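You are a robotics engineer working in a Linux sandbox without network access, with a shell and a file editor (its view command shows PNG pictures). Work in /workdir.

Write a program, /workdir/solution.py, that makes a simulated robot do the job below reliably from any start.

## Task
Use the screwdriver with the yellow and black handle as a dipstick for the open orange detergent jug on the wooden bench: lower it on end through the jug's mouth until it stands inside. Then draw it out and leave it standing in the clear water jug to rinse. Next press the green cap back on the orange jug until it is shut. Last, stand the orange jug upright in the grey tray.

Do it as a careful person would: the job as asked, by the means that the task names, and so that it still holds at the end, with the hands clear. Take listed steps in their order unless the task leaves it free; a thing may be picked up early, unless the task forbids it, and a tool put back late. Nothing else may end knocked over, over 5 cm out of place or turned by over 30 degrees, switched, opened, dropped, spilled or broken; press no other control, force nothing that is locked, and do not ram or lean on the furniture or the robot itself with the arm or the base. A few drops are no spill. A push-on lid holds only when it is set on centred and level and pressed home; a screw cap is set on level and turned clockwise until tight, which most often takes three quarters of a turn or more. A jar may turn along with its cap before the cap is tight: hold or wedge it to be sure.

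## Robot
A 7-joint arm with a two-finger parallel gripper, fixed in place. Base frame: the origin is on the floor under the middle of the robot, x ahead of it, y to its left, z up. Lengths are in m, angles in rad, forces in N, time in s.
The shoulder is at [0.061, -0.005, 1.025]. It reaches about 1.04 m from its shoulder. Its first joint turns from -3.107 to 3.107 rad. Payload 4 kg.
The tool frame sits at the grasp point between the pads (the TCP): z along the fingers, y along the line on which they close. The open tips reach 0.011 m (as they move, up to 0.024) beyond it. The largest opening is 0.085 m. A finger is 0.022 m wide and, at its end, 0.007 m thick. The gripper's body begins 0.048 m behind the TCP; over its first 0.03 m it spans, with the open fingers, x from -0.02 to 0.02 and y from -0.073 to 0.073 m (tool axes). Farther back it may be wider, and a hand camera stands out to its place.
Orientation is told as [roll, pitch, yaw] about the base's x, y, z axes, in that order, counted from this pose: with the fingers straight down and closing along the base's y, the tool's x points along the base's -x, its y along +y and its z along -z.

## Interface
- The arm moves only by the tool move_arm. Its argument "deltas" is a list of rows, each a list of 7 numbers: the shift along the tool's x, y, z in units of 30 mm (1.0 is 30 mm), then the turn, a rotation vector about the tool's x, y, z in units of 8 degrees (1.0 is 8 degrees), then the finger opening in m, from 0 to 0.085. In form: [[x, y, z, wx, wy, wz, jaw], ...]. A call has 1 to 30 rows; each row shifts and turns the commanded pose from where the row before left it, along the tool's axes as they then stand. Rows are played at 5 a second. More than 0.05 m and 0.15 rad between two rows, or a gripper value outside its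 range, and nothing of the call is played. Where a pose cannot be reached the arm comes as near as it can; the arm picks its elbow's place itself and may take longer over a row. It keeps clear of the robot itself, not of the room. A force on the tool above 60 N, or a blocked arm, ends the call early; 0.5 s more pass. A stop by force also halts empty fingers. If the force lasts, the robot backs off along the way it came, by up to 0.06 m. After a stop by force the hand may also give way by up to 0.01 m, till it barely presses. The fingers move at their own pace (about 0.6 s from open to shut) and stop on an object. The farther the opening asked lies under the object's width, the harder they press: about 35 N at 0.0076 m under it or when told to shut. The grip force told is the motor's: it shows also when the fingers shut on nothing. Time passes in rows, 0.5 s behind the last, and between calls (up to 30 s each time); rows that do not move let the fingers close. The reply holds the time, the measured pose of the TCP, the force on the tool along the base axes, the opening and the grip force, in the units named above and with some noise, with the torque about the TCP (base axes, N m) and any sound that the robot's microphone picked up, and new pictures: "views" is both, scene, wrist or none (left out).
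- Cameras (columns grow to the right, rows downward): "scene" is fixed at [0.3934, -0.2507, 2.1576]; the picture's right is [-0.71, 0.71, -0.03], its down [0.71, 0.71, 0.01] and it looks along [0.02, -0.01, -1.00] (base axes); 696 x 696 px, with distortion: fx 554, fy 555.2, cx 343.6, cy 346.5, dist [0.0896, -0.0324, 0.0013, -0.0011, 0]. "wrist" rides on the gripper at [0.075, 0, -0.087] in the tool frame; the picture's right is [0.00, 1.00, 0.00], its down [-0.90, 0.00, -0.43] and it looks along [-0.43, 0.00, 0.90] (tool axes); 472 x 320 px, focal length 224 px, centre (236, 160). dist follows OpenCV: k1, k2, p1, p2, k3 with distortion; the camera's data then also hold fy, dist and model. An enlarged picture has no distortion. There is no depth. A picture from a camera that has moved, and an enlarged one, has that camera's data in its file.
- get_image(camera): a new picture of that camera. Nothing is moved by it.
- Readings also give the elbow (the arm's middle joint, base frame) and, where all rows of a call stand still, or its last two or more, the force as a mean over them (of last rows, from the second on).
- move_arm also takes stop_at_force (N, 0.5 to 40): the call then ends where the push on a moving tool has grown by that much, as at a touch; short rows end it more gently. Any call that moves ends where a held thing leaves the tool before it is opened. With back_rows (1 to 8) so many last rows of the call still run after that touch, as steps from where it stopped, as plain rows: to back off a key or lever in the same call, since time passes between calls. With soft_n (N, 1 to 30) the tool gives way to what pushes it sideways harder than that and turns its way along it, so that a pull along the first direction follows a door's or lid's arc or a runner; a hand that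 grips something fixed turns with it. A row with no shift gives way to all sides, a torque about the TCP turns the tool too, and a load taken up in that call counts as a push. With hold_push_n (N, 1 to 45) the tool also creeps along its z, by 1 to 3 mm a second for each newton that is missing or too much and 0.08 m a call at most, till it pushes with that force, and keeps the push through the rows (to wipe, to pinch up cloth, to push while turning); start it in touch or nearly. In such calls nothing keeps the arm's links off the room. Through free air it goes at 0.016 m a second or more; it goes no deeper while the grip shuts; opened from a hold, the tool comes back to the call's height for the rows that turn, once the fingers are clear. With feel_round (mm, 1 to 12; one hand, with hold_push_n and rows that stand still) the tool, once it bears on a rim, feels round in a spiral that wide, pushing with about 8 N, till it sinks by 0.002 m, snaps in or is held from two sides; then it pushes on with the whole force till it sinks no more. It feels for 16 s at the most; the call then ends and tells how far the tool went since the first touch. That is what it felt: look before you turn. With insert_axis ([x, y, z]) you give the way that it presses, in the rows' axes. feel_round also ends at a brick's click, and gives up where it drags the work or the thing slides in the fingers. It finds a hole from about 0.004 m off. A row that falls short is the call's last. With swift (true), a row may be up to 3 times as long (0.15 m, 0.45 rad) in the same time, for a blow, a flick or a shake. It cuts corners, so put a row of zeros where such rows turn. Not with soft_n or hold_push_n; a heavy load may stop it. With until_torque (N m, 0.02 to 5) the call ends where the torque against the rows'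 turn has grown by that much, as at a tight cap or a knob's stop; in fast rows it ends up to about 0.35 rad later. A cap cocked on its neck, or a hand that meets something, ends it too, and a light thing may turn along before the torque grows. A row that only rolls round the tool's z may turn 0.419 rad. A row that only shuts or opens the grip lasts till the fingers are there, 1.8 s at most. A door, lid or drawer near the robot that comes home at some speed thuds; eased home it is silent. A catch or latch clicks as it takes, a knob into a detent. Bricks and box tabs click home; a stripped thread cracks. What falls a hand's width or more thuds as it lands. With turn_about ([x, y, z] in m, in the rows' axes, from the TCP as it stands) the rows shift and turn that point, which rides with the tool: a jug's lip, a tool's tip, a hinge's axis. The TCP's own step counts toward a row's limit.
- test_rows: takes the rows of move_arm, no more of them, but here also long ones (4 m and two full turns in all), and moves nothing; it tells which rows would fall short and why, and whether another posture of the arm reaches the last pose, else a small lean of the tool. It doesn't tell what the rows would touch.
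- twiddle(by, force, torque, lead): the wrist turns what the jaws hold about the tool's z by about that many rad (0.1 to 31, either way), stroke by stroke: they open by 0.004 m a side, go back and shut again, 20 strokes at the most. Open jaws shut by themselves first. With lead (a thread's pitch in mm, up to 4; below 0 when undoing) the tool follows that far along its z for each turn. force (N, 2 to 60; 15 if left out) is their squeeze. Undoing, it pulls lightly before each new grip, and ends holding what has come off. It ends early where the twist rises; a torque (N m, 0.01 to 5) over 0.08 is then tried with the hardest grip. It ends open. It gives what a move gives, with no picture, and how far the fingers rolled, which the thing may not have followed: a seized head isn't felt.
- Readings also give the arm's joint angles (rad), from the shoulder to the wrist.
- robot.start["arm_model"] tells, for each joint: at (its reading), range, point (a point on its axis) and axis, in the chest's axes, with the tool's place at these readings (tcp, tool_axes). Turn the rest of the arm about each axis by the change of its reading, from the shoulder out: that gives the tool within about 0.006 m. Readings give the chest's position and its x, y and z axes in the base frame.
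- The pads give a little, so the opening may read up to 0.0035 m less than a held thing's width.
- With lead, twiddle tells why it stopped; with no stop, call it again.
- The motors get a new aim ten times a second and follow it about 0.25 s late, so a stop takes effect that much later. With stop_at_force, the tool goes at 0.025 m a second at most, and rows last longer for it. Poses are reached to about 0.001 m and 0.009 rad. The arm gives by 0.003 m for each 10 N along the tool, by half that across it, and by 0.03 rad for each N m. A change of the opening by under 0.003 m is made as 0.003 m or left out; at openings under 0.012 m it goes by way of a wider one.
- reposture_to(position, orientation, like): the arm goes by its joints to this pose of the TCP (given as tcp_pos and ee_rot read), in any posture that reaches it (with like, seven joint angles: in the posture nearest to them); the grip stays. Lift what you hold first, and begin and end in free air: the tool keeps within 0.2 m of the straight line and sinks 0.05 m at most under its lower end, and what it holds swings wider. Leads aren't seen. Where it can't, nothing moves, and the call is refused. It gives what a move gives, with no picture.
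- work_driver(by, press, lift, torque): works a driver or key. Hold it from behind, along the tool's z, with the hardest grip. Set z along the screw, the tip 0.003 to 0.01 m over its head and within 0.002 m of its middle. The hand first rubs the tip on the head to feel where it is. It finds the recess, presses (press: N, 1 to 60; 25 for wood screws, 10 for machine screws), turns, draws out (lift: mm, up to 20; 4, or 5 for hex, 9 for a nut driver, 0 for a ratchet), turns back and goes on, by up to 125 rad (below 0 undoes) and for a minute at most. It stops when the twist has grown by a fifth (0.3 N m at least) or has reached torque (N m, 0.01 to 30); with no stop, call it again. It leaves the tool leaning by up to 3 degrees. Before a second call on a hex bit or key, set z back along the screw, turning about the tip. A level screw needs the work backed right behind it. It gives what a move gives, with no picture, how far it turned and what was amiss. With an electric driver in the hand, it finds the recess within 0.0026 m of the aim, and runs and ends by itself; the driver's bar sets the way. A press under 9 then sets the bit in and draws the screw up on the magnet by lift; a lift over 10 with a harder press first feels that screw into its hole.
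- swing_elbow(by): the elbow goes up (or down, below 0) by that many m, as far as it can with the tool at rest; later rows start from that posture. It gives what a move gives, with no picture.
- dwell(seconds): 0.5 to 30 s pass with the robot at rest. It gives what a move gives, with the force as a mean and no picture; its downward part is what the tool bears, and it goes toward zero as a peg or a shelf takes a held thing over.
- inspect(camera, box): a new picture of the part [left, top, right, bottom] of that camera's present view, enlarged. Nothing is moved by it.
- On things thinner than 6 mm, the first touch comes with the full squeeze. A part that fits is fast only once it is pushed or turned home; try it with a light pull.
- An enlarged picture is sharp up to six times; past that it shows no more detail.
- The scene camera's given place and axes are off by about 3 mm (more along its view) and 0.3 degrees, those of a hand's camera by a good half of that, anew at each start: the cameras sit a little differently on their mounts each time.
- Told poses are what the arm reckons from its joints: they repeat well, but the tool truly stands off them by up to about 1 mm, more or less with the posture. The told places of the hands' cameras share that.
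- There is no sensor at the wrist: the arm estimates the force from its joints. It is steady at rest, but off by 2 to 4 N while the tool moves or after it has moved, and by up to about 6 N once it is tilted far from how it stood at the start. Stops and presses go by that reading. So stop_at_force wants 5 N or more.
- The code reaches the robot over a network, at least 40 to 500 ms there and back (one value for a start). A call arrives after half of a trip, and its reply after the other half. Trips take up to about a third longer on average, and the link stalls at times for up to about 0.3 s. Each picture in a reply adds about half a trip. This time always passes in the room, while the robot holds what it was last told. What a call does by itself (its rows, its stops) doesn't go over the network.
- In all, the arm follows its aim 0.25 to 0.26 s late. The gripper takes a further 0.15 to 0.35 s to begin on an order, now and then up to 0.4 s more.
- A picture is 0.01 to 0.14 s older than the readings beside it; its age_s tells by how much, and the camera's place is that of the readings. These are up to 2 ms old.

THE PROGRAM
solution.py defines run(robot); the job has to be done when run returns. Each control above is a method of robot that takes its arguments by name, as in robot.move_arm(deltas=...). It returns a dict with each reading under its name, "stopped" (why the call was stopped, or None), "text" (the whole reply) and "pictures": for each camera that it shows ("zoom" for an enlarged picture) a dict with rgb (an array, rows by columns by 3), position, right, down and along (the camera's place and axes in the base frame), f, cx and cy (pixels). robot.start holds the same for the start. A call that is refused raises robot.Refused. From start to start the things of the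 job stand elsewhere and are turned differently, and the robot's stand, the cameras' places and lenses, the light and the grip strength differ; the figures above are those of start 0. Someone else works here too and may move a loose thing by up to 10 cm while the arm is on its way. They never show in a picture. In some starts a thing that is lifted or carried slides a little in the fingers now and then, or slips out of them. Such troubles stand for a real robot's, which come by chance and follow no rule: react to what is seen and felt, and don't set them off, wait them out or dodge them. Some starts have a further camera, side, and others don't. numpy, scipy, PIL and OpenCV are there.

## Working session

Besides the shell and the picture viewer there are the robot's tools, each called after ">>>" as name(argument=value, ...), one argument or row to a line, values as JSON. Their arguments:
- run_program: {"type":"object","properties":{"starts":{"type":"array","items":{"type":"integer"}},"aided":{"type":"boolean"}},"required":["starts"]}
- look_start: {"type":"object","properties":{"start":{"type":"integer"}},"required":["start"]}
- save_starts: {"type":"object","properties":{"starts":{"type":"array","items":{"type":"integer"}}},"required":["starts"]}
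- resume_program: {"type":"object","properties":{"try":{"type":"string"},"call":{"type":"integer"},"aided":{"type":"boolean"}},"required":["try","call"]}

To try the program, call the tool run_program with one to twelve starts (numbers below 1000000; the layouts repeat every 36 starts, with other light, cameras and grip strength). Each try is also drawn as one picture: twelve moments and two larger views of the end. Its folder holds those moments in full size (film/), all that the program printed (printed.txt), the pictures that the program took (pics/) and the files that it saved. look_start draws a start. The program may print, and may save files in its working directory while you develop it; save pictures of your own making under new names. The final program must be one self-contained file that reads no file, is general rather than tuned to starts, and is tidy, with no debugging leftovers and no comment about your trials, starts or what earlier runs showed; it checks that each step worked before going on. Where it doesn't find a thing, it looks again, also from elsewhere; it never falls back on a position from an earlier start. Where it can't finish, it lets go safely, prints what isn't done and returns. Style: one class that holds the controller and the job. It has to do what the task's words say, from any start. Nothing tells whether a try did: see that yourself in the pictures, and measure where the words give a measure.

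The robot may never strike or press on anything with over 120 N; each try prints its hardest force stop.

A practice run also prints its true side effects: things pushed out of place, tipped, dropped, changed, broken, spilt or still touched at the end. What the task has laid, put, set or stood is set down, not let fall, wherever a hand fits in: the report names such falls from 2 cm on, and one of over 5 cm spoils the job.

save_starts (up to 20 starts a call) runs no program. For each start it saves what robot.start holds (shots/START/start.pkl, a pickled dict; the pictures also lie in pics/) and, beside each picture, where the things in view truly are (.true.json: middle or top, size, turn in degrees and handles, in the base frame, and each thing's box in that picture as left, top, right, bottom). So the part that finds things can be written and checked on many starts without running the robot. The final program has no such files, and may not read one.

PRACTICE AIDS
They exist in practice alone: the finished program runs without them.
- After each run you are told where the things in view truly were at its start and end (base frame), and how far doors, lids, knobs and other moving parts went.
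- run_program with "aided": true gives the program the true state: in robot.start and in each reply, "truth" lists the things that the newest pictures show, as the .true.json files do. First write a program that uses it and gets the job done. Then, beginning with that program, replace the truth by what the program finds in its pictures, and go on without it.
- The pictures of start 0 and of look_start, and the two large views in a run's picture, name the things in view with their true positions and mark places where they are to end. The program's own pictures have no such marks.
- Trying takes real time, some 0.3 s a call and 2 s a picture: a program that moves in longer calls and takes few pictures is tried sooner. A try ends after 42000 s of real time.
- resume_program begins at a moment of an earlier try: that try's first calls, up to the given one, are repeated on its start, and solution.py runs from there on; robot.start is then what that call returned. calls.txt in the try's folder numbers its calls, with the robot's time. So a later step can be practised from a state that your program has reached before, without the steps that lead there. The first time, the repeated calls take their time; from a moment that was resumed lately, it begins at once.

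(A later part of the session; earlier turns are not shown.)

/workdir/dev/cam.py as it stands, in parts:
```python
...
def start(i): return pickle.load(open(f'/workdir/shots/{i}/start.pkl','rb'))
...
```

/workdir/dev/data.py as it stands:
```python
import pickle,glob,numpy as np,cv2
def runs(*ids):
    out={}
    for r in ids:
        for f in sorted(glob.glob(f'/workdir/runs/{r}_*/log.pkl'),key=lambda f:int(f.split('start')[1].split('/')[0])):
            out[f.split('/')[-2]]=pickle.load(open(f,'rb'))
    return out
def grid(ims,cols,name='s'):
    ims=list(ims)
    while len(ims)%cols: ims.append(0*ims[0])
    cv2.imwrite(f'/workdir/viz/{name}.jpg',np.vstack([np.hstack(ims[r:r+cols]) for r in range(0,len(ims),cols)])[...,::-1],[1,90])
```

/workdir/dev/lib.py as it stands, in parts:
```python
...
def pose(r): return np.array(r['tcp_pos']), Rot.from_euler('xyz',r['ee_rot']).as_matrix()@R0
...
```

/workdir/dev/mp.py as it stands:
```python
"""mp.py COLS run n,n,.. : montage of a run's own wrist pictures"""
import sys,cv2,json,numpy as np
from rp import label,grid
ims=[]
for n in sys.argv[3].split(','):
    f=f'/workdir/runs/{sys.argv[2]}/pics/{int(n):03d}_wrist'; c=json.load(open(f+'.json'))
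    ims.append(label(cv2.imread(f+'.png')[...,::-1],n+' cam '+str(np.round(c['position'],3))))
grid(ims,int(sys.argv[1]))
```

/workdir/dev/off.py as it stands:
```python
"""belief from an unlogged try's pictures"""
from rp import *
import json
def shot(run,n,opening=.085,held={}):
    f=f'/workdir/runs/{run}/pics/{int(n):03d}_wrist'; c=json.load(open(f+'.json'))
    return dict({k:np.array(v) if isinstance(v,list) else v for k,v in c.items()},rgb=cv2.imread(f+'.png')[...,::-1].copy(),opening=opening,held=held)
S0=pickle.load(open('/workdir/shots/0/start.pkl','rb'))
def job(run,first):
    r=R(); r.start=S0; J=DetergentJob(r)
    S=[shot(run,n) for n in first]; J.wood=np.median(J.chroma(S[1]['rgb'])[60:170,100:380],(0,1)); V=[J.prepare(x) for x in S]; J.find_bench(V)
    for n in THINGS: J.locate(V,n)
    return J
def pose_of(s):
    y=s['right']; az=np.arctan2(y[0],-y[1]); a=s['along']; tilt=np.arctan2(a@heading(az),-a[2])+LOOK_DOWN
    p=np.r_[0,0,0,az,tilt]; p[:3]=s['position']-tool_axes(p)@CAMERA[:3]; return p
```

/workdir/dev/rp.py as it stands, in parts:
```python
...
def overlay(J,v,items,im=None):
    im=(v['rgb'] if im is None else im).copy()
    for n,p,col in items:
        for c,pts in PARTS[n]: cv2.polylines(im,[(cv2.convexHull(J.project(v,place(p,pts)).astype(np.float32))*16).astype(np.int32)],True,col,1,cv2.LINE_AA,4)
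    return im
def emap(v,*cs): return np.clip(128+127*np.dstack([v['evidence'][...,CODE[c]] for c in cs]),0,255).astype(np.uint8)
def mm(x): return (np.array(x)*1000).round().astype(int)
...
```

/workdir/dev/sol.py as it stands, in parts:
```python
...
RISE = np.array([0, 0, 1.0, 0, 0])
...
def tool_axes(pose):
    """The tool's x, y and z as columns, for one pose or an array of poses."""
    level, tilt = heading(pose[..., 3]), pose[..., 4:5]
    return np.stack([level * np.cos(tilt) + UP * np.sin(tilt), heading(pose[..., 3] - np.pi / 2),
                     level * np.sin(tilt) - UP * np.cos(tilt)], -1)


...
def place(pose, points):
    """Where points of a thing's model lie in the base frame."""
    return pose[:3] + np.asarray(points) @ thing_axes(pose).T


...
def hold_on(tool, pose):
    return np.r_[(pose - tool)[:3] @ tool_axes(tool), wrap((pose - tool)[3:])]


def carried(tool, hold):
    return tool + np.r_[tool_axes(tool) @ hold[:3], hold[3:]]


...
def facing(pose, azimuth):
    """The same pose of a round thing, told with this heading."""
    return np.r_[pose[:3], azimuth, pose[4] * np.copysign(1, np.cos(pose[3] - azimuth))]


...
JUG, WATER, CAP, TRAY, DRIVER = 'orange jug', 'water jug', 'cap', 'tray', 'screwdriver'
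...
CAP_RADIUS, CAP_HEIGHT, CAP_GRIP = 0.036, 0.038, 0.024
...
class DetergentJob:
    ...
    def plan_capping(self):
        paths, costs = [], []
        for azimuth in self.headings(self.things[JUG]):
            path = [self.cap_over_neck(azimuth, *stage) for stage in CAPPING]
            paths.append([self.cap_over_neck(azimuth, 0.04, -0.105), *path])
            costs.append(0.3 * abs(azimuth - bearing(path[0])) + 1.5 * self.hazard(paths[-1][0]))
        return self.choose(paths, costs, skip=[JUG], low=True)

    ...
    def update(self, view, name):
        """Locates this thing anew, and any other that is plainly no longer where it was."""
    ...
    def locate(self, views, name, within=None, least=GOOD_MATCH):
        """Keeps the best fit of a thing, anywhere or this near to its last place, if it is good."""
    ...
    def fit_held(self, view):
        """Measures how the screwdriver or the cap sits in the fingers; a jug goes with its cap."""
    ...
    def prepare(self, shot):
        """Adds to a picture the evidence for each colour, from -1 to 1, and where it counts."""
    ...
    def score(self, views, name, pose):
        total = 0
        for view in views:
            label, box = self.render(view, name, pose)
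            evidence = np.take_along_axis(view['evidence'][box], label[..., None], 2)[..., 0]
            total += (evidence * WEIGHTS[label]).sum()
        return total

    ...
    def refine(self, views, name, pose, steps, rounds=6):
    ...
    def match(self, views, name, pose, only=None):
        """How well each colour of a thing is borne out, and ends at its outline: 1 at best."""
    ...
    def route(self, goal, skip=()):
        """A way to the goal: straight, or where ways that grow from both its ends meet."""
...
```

View /workdir/viz/s.jpg

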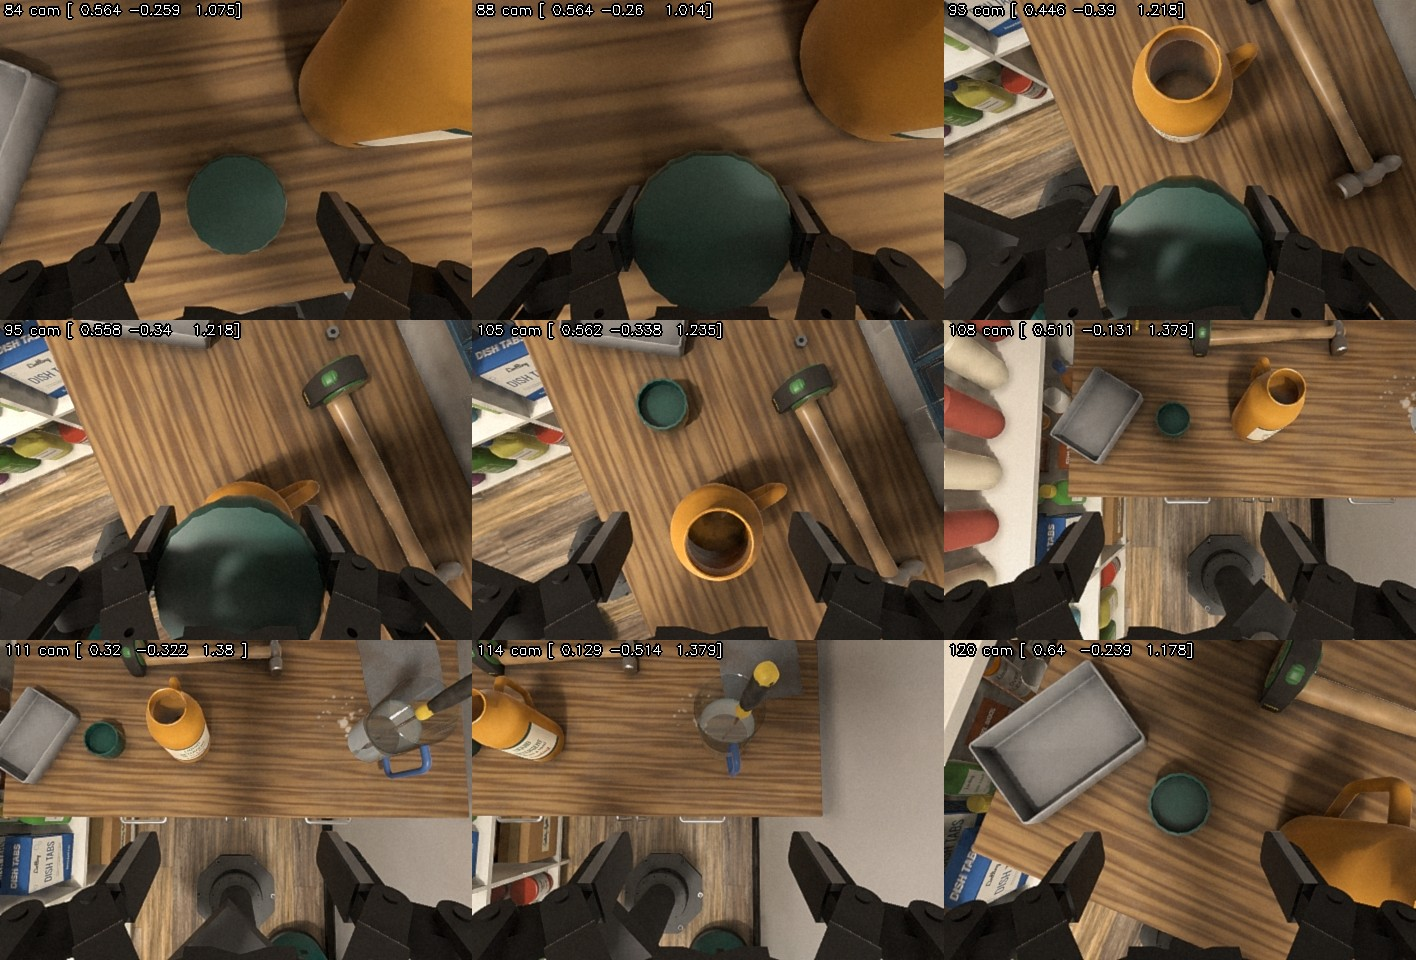

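```bash
cd /workdir; sed -n 68,86p runs/045_start123/calls.txt | tr '\n' ';'; cat > /tmp/r.py <<'E'
import sys; sys.path.insert(0,'/workdir/dev')
from off import *
run='045_start123'; J=job(run,(4,6,10)); print(J.things)
ims=[]
J.locate([J.prepare(shot(run,84))],CAP,.16)
s=shot(run,88); J.pose=pose_of(s); J.held={CAP:hold_on(J.pose,facing(J.things[CAP],J.pose[3]))}; print(J.held)
for n in (88,93,95):
    s=shot(run,n,.072); J.pose=pose_of(s); s['held']={CAP:carried(J.pose,J.held[CAP])}; v=J.prepare(s); J.fit_held(v)
    p=carried(J.pose,J.held[CAP]); print(n,J.pose,mm(J.held[CAP][:3]),np.degrees(J.held[CAP][4]),p,J.match([v],CAP,p,'green'))
    if n==93: J.locate([v],JUG,.16); print(J.things[JUG])
    ims.append(cv2.resize(overlay(J,v,[(CAP,p,(255,0,0))])[120:,116:356],None,fx=2,fy=2))
    ims.append(cv2.resize(v['rgb'][120:,116:356],None,fx=2,fy=2))
    ims.append(cv2.resize(emap(v,'orange','green','wood')[120:,116:356],None,fx=2,fy=2))
    side=tool_axes(J.pose)[:,1]; sight=(p[:3]-v['position'])/np.linalg.norm(p[:3]-v['position'])
    shifts=0.002*np.c_[[side,np.cross(sight,side),2*sight],np.zeros((3,2))]
    for t in np.arange(-.6,.61,.15):
        q=p.copy(); q[4]=t; q[:3]+=place(p,(0,0,.024))-place(q,(0,0,.024)); q=J.refine([v],CAP,q,shifts,5); print('   tilt %.2f score %.0f'%(t,J.score([v],CAP,q)),mm(place(q,(0,0,.024))-J.pose[:3]))
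grid(ims,3)
E
timeout 200 python /tmp/r.py
```

```text
68 157.6 s move_arm;69 159.3 s move_arm;70 164.7 s move_arm;71 166.9 s swing_elbow;72 167.8 s move_arm;73 170.2 s move_arm;74 171.2 s move_arm;75 174.1 s move_arm;76 175.0 s move_arm;77 175.9 s move_arm;78 181.3 s move_arm;79 183.5 s move_arm;80 184.8 s move_arm;81 186.5 s move_arm;82 187.4 s move_arm;83 188.6 s move_arm;84 191.7 s move_arm;85 192.6 s move_arm;86 195.4 s move_arm;{'orange jug': array([ 0.516, -0.366,  0.88 ,  5.546,  0.   ]), 'tray': array([ 0.765, -0.129,  0.88 ,  1.788,  0.   ]), 'water jug': array([ 0.229, -0.664,  0.88 ,  2.495,  0.   ]), 'cap': array([ 0.547, -0.235,  0.88 ,  0.   ,  0.   ]), 'screwdriver': array([ 0.264, -0.472,  0.895,  2.599,  0.   ])}
{'cap': array([-0.011, -0.   ,  0.02 ,  0.   , -0.456])}
88 [ 0.548 -0.236  0.903 -0.971  0.456] [-11   1  20] -26.133247099533975 [ 0.546 -0.236  0.881 -0.971  0.   ] 0.9469116433178763
   tilt -0.60 score 17357 [-2  1  3]
   tilt -0.45 score 17344 [-3  1  1]
   tilt -0.30 score 17323 [-3  1  0]
   tilt -0.15 score 17344 [-2  1  0]
   tilt 0.00 score 17370 [-2  0  2]
   tilt 0.15 score 17077 [-3  1  1]
   tilt 0.30 score 16999 [-4  4 -1]
   tilt 0.45 score 16982 [-6  6 -1]
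   tilt 0.60 score 16883 [-6  7  2]
93 [ 0.419 -0.401  1.107  0.377  0.453] [-30   8  20] -26.133247099533975 [ 0.404 -0.415  1.076  0.377 -0.003] 0.7798731510336427
[ 0.517 -0.364  0.88   5.591  0.   ]
   tilt -0.60 score 10897 [-14 -14  -5]
   tilt -0.45 score 10896 [-14 -13  -7]
   tilt -0.30 score 10867 [-14 -13  -7]
   tilt -0.15 score 10830 [-12 -13  -6]
   tilt 0.00 score 10991 [-15 -14  -7]
   tilt 0.15 score 10993 [-17 -15  -8]
   tilt 0.30 score 10986 [-19 -16 -10]
   tilt 0.45 score 10957 [-20 -14  -7]
   tilt 0.60 score 10887 [-20 -15  -8]
95 [ 0.532 -0.351  1.107  0.377  0.461] [-30   8  20] -26.133247099533975 [ 0.518 -0.365  1.075  0.377  0.005] 0.7393998669634465
   tilt -0.60 score 10274 [-13 -13  -7]
   tilt -0.45 score 10257 [-14 -12  -9]
   tilt -0.30 score 10236 [-13 -13  -8]
   tilt -0.15 score 10204 [-12 -12  -8]
   tilt 0.00 score 10358 [-14 -14  -8]
   tilt 0.15 score 10332 [-16 -15  -7]
   tilt 0.30 score 10324 [-18 -15 -11]
   tilt 0.45 score 10301 [-19 -14 -10]
   tilt 0.60 score 10261 [-20 -14 -10]
```

View /workdir/viz/s.jpg

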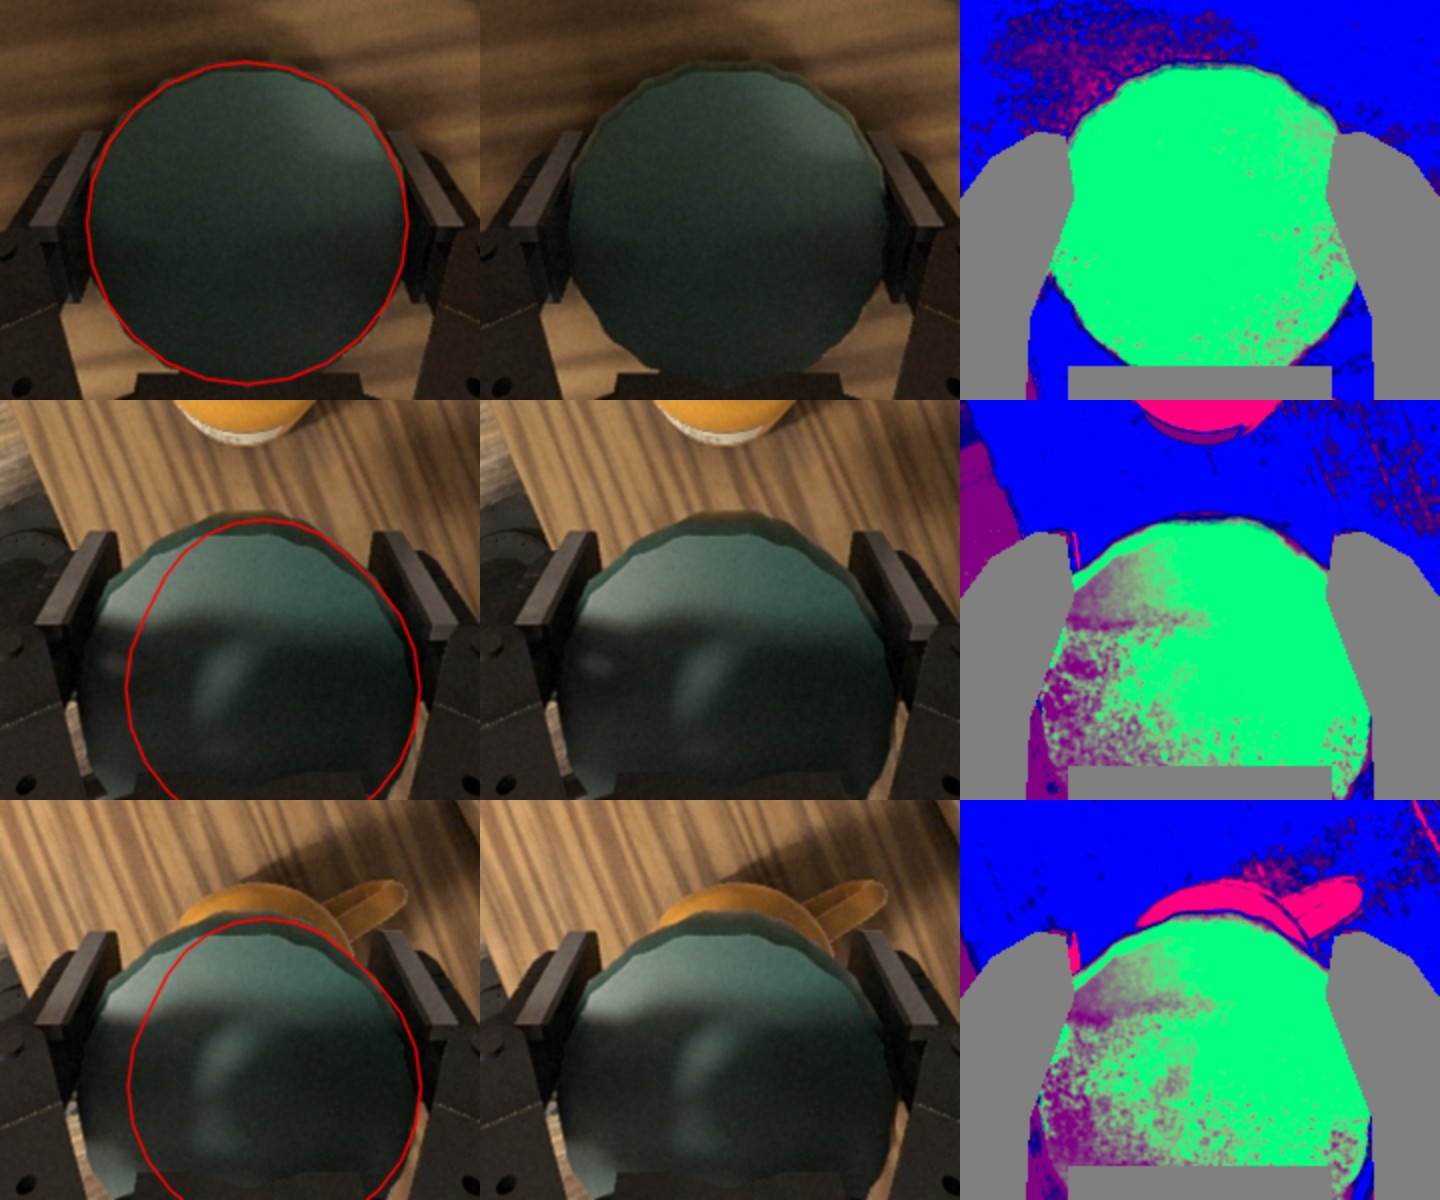

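```bash
cd /workdir; cat > /tmp/q.py <<'E'
import sys; sys.path.insert(0,'/workdir/dev')
from rp import *
import re
D=[]
for f in sorted(glob.glob('/workdir/runs/0[234]*/log.txt')):
    for l in open(f):
        m=re.match(r'(\d+)\s+held cap \[(.*?)\] (\S+) (\S+)',l)
        if m:
            h=np.r_[np.array(m[2].split(),float)/1000,0,np.radians(float(m[3]))]; t=np.array([0,0,0,0,.45])
            d=place(carried(t,h),(0,0,CAP_GRIP)); D.append(np.linalg.norm(d))
            if D[-1]>.007: print(f[14:-8],l.strip(),mm(d))
print(len(D),np.percentile(D,[50,90,99]))
E
timeout 100 python /tmp/q.py; cd dev;  timeout 100 python mp.py 3 045_start134 92,96,100,109,115,118,120,124,126
```

```text
137 [0.002 0.003 0.004]
```

View /workdir/viz/s.jpg

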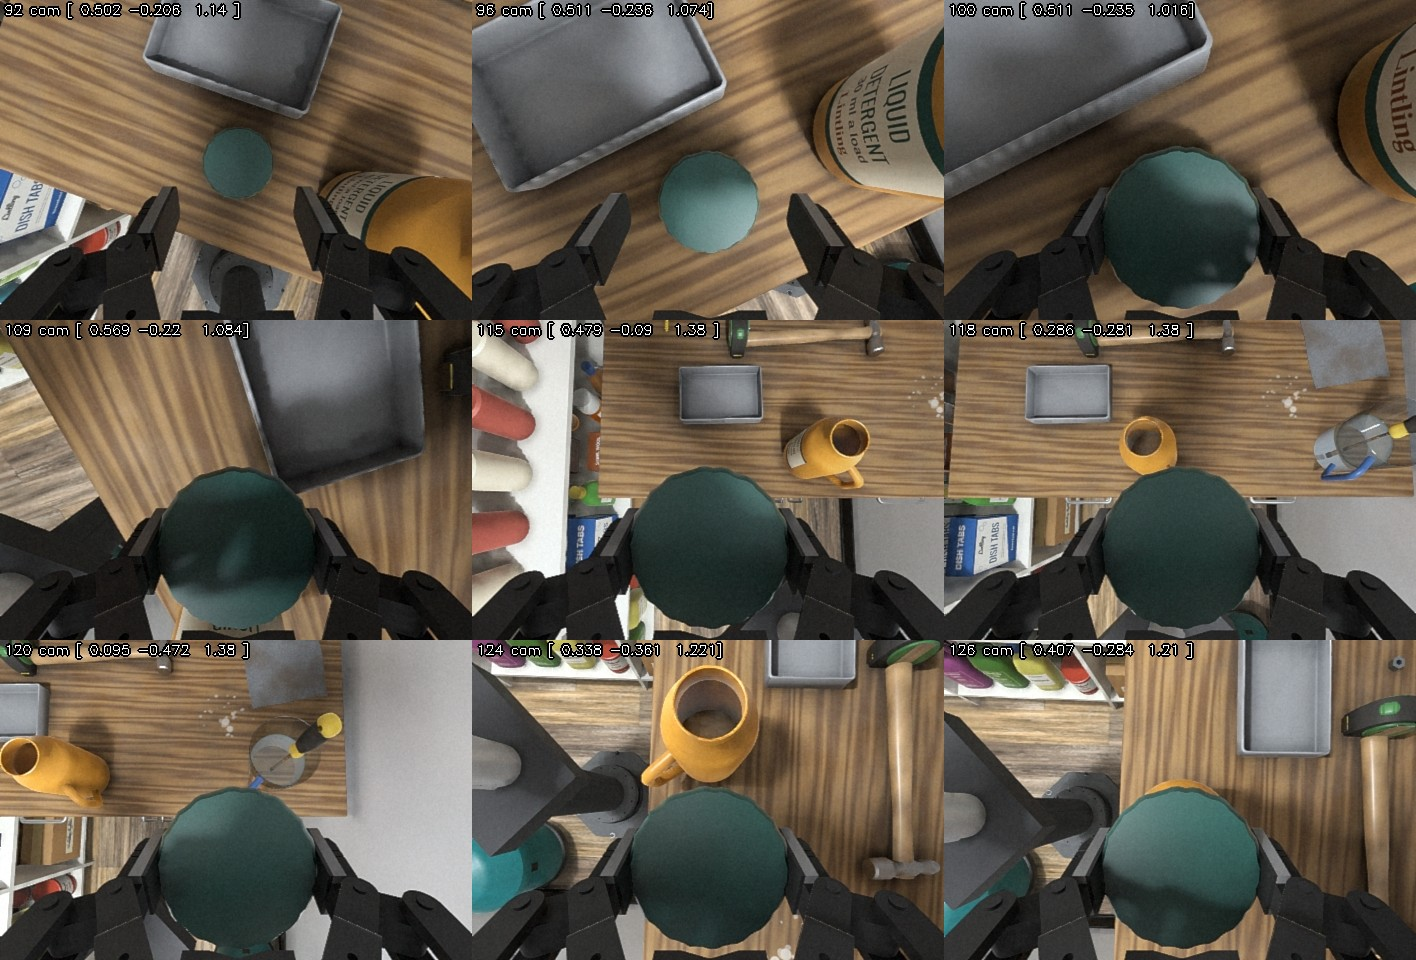

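```bash
cd /workdir; sed -n 70,104p runs/045_start134/calls.txt | tr '\n' ';'; cat > /tmp/r.py <<'E'
import sys; sys.path.insert(0,'/workdir/dev')
from off import *
run='045_start134'; J=job(run,(4,6,10)); print(J.things, J.bench)
for n in (89,92,96,100,109,115,124): print(n,pose_of(shot(run,n)))
J.things[DRIVER]=np.array([.095,-.66,1.086,-2,1.27])
for n in (92,96):
    J.update(J.prepare(shot(run,n)),CAP); print(n,J.things)
s=shot(run,100); J.pose=pose_of(s); J.held={CAP:hold_on(J.pose,facing(J.things[CAP],J.pose[3]))}
J.reading=dict(J.reading,grip_width=.072)
J.pose=J.pose+.04*RISE
p=J.plan_capping(); print(p[0]); 
for k in range(4): print(np.array(J.route(p[0])))
E
timeout 200 python /tmp/r.py
```

```text
70 164.4 s move_arm;71 165.8 s move_arm;72 168.1 s move_arm;73 170.3 s swing_elbow;74 171.1 s move_arm;75 174.4 s move_arm;76 176.1 s move_arm;77 177.0 s move_arm;78 178.6 s move_arm;79 184.5 s move_arm;80 185.4 s move_arm;81 186.4 s swing_elbow;82 187.3 s move_arm;83 188.1 s move_arm;84 189.0 s move_arm;85 189.9 s move_arm;86 196.8 s move_arm;87 197.9 s move_arm;88 201.0 s swing_elbow;89 206.0 s reposture_to;90 206.9 s move_arm;91 210.5 s move_arm;92 211.4 s move_arm;93 215.1 s move_arm;94 215.9 s move_arm;95 225.9 s move_arm;96 228.3 s move_arm;97 229.2 s move_arm;98 231.3 s move_arm;99 232.2 s move_arm;100 235.1 s move_arm;101 236.0 s move_arm;102 236.9 s move_arm;103 242.2 s move_arm;104 244.1 s move_arm;{'orange jug': array([ 0.389, -0.304,  0.88 ,  3.052,  0.   ]), 'tray': array([ 0.621, -0.268,  0.88 ,  0.808,  0.   ]), 'water jug': array([ 0.113, -0.606,  0.88 ,  1.642,  0.   ]), 'cap': array([ 0.501, -0.208,  0.88 ,  0.   ,  0.   ]), 'screwdriver': array([ 0.301, -0.414,  0.895,  1.806,  0.   ])} [ 0.286 -0.282  0.88  -0.785  0.   ]
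89 [ 0.12  -0.584  1.125 -2.014  0.82 ]
92 [ 0.476 -0.194  1.029 -0.439  0.46 ]
96 [ 0.501 -0.208  0.964 -1.228  0.449]
100 [ 0.502 -0.208  0.905 -1.229  0.455]
109 [ 0.51  -0.25   0.99   0.466  0.102]
115 [ 0.464 -0.075  1.267 -0.786  0.526]
124 [ 0.318 -0.382  1.11   0.821  0.455]
92 {'orange jug': array([ 0.389, -0.304,  0.88 ,  3.052,  0.   ]), 'tray': array([ 0.621, -0.268,  0.88 ,  0.808,  0.   ]), 'water jug': array([ 0.113, -0.606,  0.88 ,  1.642,  0.   ]), 'cap': array([ 0.5  , -0.208,  0.88 ,  0.   ,  0.   ]), 'screwdriver': array([ 0.095, -0.66 ,  1.086, -2.   ,  1.27 ])}
96 {'orange jug': array([ 0.389, -0.304,  0.88 ,  3.052,  0.   ]), 'tray': array([ 0.621, -0.268,  0.88 ,  0.808,  0.   ]), 'water jug': array([ 0.113, -0.606,  0.88 ,  1.642,  0.   ]), 'cap': array([ 0.501, -0.208,  0.88 ,  0.   ,  0.   ]), 'screwdriver': array([ 0.095, -0.66 ,  1.086, -2.   ,  1.27 ])}
[ 0.317 -0.381  1.11   0.825  0.455]
[[ 0.499 -0.228  1.028  0.689  0.452]
 [ 0.518 -0.33   1.036  0.192  0.585]
 [ 0.461 -0.385  1.073  0.6    0.344]
 [ 0.372 -0.46   1.058  0.722  0.33 ]
 [ 0.317 -0.381  1.11   0.825  0.455]]
[[ 0.523 -0.183  0.963 -0.003  0.553]
 [ 0.491 -0.291  1.073  0.576  0.463]
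 [ 0.5   -0.338  1.039  0.675  0.537]
 [ 0.465 -0.373  1.054  0.719  0.445]
 [ 0.439 -0.42   1.022  0.342  0.321]
 [ 0.317 -0.381  1.11   0.825  0.455]]
[[ 0.49  -0.206  1.002  0.358  0.506]
 [ 0.491 -0.279  1.045  0.312  0.475]
 [ 0.492 -0.282  1.053  0.753  0.481]
 [ 0.492 -0.353  1.046  0.436  0.409]
 [ 0.408 -0.44   1.052  0.557  0.423]
 [ 0.317 -0.381  1.11   0.825  0.455]]
[[ 0.506 -0.216  0.967 -0.544  0.327]
 [ 0.503 -0.292  1.03  -0.069  0.494]
 [ 0.486 -0.37   1.034  0.014  0.586]
 [ 0.428 -0.441  1.019  0.201  0.238]
 [ 0.317 -0.381  1.11   0.825  0.455]]
```

```bash
cd /workdir; cat > solution.py <<'E'
def run(robot):
    print(robot.start['text']); print({k:v for k,v in robot.start.items() if k not in ('pictures','text','arm_model')})
E
```

```text
(no output)
```

>>> resume_program(
  try="045_start134",
  call=79,
)

```text
start 134: the program ran to its end; ended at 185 s after 0 calls; force stops 0; side effects: jug/cap is still touched; picture: runs/046_start134/film.png
truly, at the start (base frame, m): flat screwdriver middle [0.322, -0.516, 0.895], turned -77.0 degrees; detergent jug middle [0.364, -0.303, 0.962], turned 175.0 degrees; water jug middle [0.11, -0.582, 0.955], turned 93.0 degrees; odds and ends tray middle [0.618, -0.27, 0.895], turned 46.0 degrees; detergent jug cap middle [0.499, -0.209, 0.899], turned 135.0 degrees; hose washer middle [0.598, -0.513, 1.211], turned -139.0 degrees; eye screw middle [0.654, -0.457, 1.141], turned -144.0 degrees; hose washers drawer middle [0.616, -0.533, 1.224], slid to 0.0 (shut 0.0, open 0.105); wall plugs drawer middle [0.616, -0.533, 1.294], slid to -0.0 (shut 0.0, open 0.105); brass screws drawer middle [0.616, -0.533, 1.154], slid to 0.0 (shut 0.0, open 0.105)
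truly, at the end (base frame, m): flat screwdriver middle [0.102, -0.623, 0.988], turned 69.0 degrees; detergent jug middle [0.365, -0.304, 0.962], turned 175.0 degrees; water jug middle [0.11, -0.582, 0.955], turned 93.0 degrees; odds and ends tray middle [0.618, -0.27, 0.895], turned 46.0 degrees; detergent jug cap middle [0.507, -0.252, 0.983], turned -126.0 degrees; tape measure middle [0.684, -0.391, 0.913], turned 135.0 degrees; driver drawer middle [0.585, -0.232, 0.75], slid to 0.0 (shut 0.0, open 0.32); fender washer middle [0.761, -0.35, 1.07], turned -130.0 degrees; large plugs drawer middle [0.727, -0.423, 1.084], slid to 0.0 (shut 0.0, open 0.105); bumper middle [0.708, -0.404, 1.141], turned -127.0 degrees; eye screw middle [0.654, -0.457, 1.141], turned -144.0 degrees; spacers drawer middle [0.672, -0.478, 1.084], slid to -0.0 (shut 0.0, open 0.105); stray hex nut middle [0.778, -0.354, 0.884], turned 135.0 degrees; fender washers drawer middle [0.782, -0.368, 1.084], slid to 0.0 (shut 0.0, open 0.105); end caps drawer middle [0.616, -0.533, 1.084], slid to 0.0 (shut 0.0, open 0.105); bumpers drawer middle [0.727, -0.423, 1.154], slid to -0.0 (shut 0.0, open 0.105)
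truly, parts that move: hose washers drawer slides from 0 (shut) to 105 (open) mm: 0 at the start, 0 to 0 on the way, 0 at the end; wall plugs drawer slides from 0 (shut) to 105 (open) mm: -0 at the start, -0 to -0 on the way, -0 at the end; brass screws drawer slides from 0 (shut) to 105 (open) mm: 0 at the start, 0 to 0 on the way, 0 at the end; machine bolts drawer slides from 0 (shut) to 105 (open) mm: 0 at the start, 0 to 0 on the way, 0 at the end; wire nuts drawer slides from 0 (shut) to 105 (open) mm: 0 at the start, 0 to 0 on the way, 0 at the end; hex nuts drawer slides from 0 (shut) to 105 (open) mm: 0 at the start, 0 to 0 on the way, 0 at the end; tap seals drawer slides from 0 (shut) to 105 (open) mm: 0 at the start, 0 to 0 on the way, 0 at the end; long screws drawer slides from 0 (shut) to 105 (open) mm: 0 at the start, 0 to 0 on the way, 0 at the end
time_s: 184.5
tcp_pos: [0.5097, -0.2501, 0.9888]
ee_rot: [0.0, 0.096, -2.676]
ft_force: [-1.1, 0.7, -0.4]
moment: [-0.29, -0.16, -0.16]
grip_width: 0.0719
grasp_force: 44.5
joint angles: [-3.063, -0.979, -1.522, 1.367, -1.089, 1.747, 1.798]
elbow: [0.411, 0.0389, 1.2541]
out of reach, approached as far as the arm can: row 25 (row 25: joint 1 at its end (1 is at the shoulder); short by 0.004 m and 0.035 rad)
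joints allow a turn about the tool's z of: [4.887, -1.222]
chest position: [0.0, 0.0, 1.0249]
chest axes: [[1.0, 0.0, 0.0], [0.0, 1.0, 0.0], [0.0, 0.0, 1.0]]
{'stopped': None, 'time_s': 184.5, 'tcp_pos': [0.5097, -0.2501, 0.9888], 'ee_rot': [0.0, 0.096, -2.676], 'ft_force': [-1.1, 0.7, -0.4], 'moment': [-0.29, -0.16, -0.16], 'grip_width': 0.0719, 'grasp_force': 44.5, 'joint angles': [-3.063, -0.979, -1.522, 1.367, -1.089, 1.747, 1.798], 'elbow': [0.411, 0.0389, 1.2541], 'out of reach, approached as far as the arm can': 'row 25 (row 25: joint 1 at its end (1 is at the shoulder); short by 0.004 m and 0.035 rad)', "joints allow a turn about the tool's z of": [4.887, -1.222], 'chest position': [0.0, 0.0, 1.0249], 'chest axes': [[1.0, 0.0, 0.0], [0.0, 1.0, 0.0], [0.0, 0.0, 1.0]]}
```

```bash
cd /workdir; cat > /tmp/q.py <<'E'
import glob,re,numpy as np
n=0
for f in sorted(glob.glob('runs/0[234]*/log.txt')):
    if f.startswith('runs/042'): continue
    n+=1
    for l in open(f):
        m=re.match(r'(\d+)\s+mv (\S+) .*err \[(.*?)\]',l)
        if m and 'TOUCH' not in l:
            e=np.array(m[3].split(),float)
            if np.linalg.norm(e)>8: print(f[5:-8],l.strip()[:170])
print(n)
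E
timeout 100 python /tmp/q.py | cut -c1-190 | head -50
```

```text
021_start40 436  mv shut_jug/press_cap [ 0.314 -0.456  1.086 -2.638  0.454] 1 err [ 0 -1 10] [0.0, 3.7, 16.6] 0.0
021_start40 437  mv shut_jug/press_cap [ 0.314 -0.456  1.084 -2.638  0.454] 1 err [ 0  0 11] [0.1, 4.2, 18.7] 0.0
021_start45 368  mv shut_jug/press_cap [ 0.401 -0.294  1.087  0.866  0.452] 1 err [ 0  0 10] [0.1, 0.5, 17.5] 0.0
021_start45 369  mv shut_jug/press_cap [ 0.401 -0.294  1.084  0.866  0.452] 1 err [ 0  0 11] [-0.6, 0.1, 20.0] 0.0
021_start46 432  mv shut_jug/press_cap [ 0.354 -0.452  1.086 -2.566  0.447] 1 err [ 0  0 10] [1.9, 1.5, 13.2] 0.0
021_start46 433  mv shut_jug/press_cap [ 0.354 -0.452  1.084 -2.566  0.447] 1 err [ 0  0 12] [1.9, 1.7, 16.5] 0.0
021_start46 434  mv shut_jug/press_cap [ 0.354 -0.452  1.081 -2.566  0.447] 1 err [ 0  0 15] [1.7, 2.2, 20.9] 0.0
021_start46 435  mv shut_jug/press_cap [ 0.354 -0.452  1.079 -2.566  0.447] 1 err [ 0  1 16] [1.0, 3.9, 22.4] 0.0
021_start47 402  mv shut_jug/press_cap [ 0.34  -0.496  1.087 -1.058  0.452] 1 err [ 0  0 10] [-0.3, 1.6, 13.5] 0.0
021_start47 403  mv shut_jug/press_cap [ 0.34  -0.496  1.085 -1.058  0.452] 1 err [ 0  0 12] [-0.3, 1.8, 16.0] 0.0
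021_start47 404  mv shut_jug/press_cap [ 0.34  -0.496  1.082 -1.058  0.452] 1 err [ 0  0 15] [-0.6, 2.3, 19.8] 0.0
021_start47 406  mv shut_jug/press_cap [ 0.34  -0.496  1.08  -1.058  0.452] 1 err [ 0  1 16] [-2.0, 3.8, 20.9] 0.0
022_start34 219  mv shut_jug/press_cap [ 0.447 -0.444  1.086 -0.854  0.455] 1 err [ 0  0 10] [-0.3, 2.8, 13.1] 0.0
022_start34 220  mv shut_jug/press_cap [ 0.447 -0.444  1.084 -0.854  0.455] 1 err [ 0  0 12] [-0.8, 3.2, 15.4] 0.0
022_start34 220  mv shut_jug/press_cap [ 0.447 -0.444  1.081 -0.854  0.455] 1 err [ 0  0 15] [-1.1, 3.7, 19.0] 0.0
022_start34 221  mv shut_jug/press_cap [ 0.447 -0.444  1.079 -0.854  0.455] 1 err [ 0  0 17] [-1.3, 3.7, 21.2] 0.0
022_start34 222  mv shut_jug/press_cap [ 0.447 -0.444  1.076 -0.854  0.455] 1 err [ 0  0 20] [-1.5, 4.1, 23.5] 0.0
022_start34 223  mv shut_jug/press_cap [ 0.447 -0.444  1.074 -0.854  0.455] 1 err [ 1  0 22] [-1.6, 3.9, 25.9] 0.0
022_start34 223  mv shut_jug/press_cap [ 0.447 -0.444  1.071 -0.854  0.455] 1 err [ 0  0 24] [-3.6, 6.4, 28.2] 0.0
022_start48 212  mv shut_jug/press_cap [ 0.476 -0.327  1.086  0.908  0.454] 1 err [0 0 9] [-2.5, 1.3, 14.8] 0.0
022_start49 247  mv shut_jug/press_cap [ 0.473 -0.401  1.087  0.54   0.449] 1 err [ 0  0 10] [-1.9, -0.1, 15.3] 0.0
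022_start49 248  mv shut_jug/press_cap [ 0.473 -0.401  1.085  0.54   0.449] 1 err [ 0  0 12] [-1.1, -0.5, 17.9] 0.0
022_start49 250  mv shut_jug/press_cap [ 0.473 -0.401  1.082  0.54   0.449] 1 err [ 0  0 14] [-3.1, 0.6, 21.4] 0.0
022_start50 247  mv shut_jug/press_cap [ 0.473 -0.279  1.087  0.981  0.452] 1 err [ 1  0 10] [-2.1, 0.9, 15.9] 0.0
022_start50 248  mv shut_jug/press_cap [ 0.473 -0.279  1.085  0.981  0.452] 1 err [ 0  0 11] [-3.5, 1.4, 20.1] 0.0
022_start51 200  mv shut_jug/press_cap [ 0.516 -0.363  1.086  0.376  0.451] 1 err [ 0  0 10] [-3.6, 1.1, 14.3] 0.0
022_start51 201  mv shut_jug/press_cap [ 0.516 -0.363  1.084  0.376  0.451] 1 err [ 1  0 12] [-3.4, 0.9, 16.7] 0.0
022_start51 202  mv shut_jug/press_cap [ 0.516 -0.363  1.081  0.376  0.451] 1 err [ 0  0 14] [-5.1, 1.4, 18.9] 0.0
022_start52 240  mv shut_jug/press_cap [ 0.332 -0.409  1.087 -2.565  0.447] 1 err [ 0  0 10] [-1.5, 0.5, 17.9] 0.0
022_start52 240  mv shut_jug/press_cap [ 0.332 -0.409  1.084 -2.565  0.447] 1 err [ 0  0 12] [-1.0, -0.2, 21.6] 0.0
022_start52 241  mv shut_jug/press_cap [ 0.332 -0.409  1.082 -2.565  0.447] 1 err [ 0  0 13] [-0.6, 0.8, 27.5] 0.0
022_start53 182  mv shut_jug/press_cap [ 0.561 -0.356  1.086 -0.617  0.459] 1 err [ 0  0 10] [-2.0, -0.1, 12.0] 0.0
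022_start53 183  mv shut_jug/press_cap [ 0.561 -0.356  1.084 -0.617  0.459] 1 err [ 0  0 12] [-1.9, -0.7, 14.2] 0.0
022_start53 183  mv shut_jug/press_cap [ 0.561 -0.356  1.081 -0.617  0.459] 1 err [ 0  0 15] [-2.6, 0.8, 17.4] 0.0
022_start53 184  mv shut_jug/press_cap [ 0.561 -0.356  1.079 -0.617  0.459] 1 err [ 0  0 17] [-2.5, -0.1, 19.4] 0.0
022_start53 185  mv shut_jug/press_cap [ 0.561 -0.356  1.076 -0.617  0.459] 1 err [ 0 -1 19] [-1.3, -0.2, 21.6] 0.0
022_start53 186  mv shut_jug/press_cap [ 0.561 -0.356  1.074 -0.617  0.459] 1 err [-1  0 21] [-3.7, 1.0, 23.9] 0.0
022_start54 238  mv shut_jug/press_cap [ 0.398 -0.514  1.087 -0.988  0.455] 1 err [ 0  0 10] [-1.1, -0.8, 9.6] 0.0
022_start54 239  mv shut_jug/press_cap [ 0.398 -0.514  1.084 -0.988  0.455] 1 err [ 0  0 12] [-1.1, -0.6, 11.8] 0.0
022_start54 240  mv shut_jug/press_cap [ 0.398 -0.514  1.082 -0.988  0.455] 1 err [ 0  0 14] [-1.1, -0.4, 15.0] 0.0
022_start54 241  mv shut_jug/press_cap [ 0.398 -0.514  1.079 -0.988  0.455] 1 err [ 0  0 16] [-1.4, 0.7, 16.1] 0.0
022_start55 212  mv shut_jug/press_cap [ 0.362 -0.615  1.086 -1.107  0.452] 1 err [ 0  0 10] [1.2, -1.4, 11.0] 0.0
022_start55 213  mv shut_jug/press_cap [ 0.362 -0.615  1.084 -1.107  0.452] 1 err [ 0  0 12] [0.4, 0.0, 13.0] 0.0
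022_start55 214  mv shut_jug/press_cap [ 0.362 -0.615  1.081 -1.107  0.452] 1 err [ 0  0 15] [1.6, 0.9, 15.7] 0.0
022_start55 215  mv shut_jug/press_cap [ 0.362 -0.615  1.079 -1.107  0.452] 1 err [ 0  0 17] [1.9, -0.4, 17.9] 0.0
022_start55 216  mv shut_jug/press_cap [ 0.362 -0.615  1.076 -1.107  0.452] 1 err [ 0  0 19] [2.0, -0.4, 19.4] 0.0
022_start55 216  mv shut_jug/press_cap [ 0.362 -0.615  1.074 -1.107  0.452] 1 err [-1  0 21] [0.9, 1.2, 22.2] 0.0
022_start56 244  mv shut_jug/press_cap [ 0.308 -0.459  1.087 -2.393  0.445] 1 err [ 0  0 10] [0.5, -0.4, 15.7] 0.0
022_start56 245  mv shut_jug/press_cap [ 0.308 -0.459  1.084 -2.393  0.445] 1 err [-1  1 11] [-0.2, 1.1, 17.4] 0.0
025_start65 194  mv shut_jug/press_cap [ 0.509 -0.45   1.087 -0.789  0.448] 1 err [ 0  0 10] [-2.4, 4.2, 12.6] 0.0
```

```bash
cd /workdir; timeout 100 python /tmp/q.py | grep -v "press_cap \[" | cut -c1-170 | head -30
```

```text
55
```

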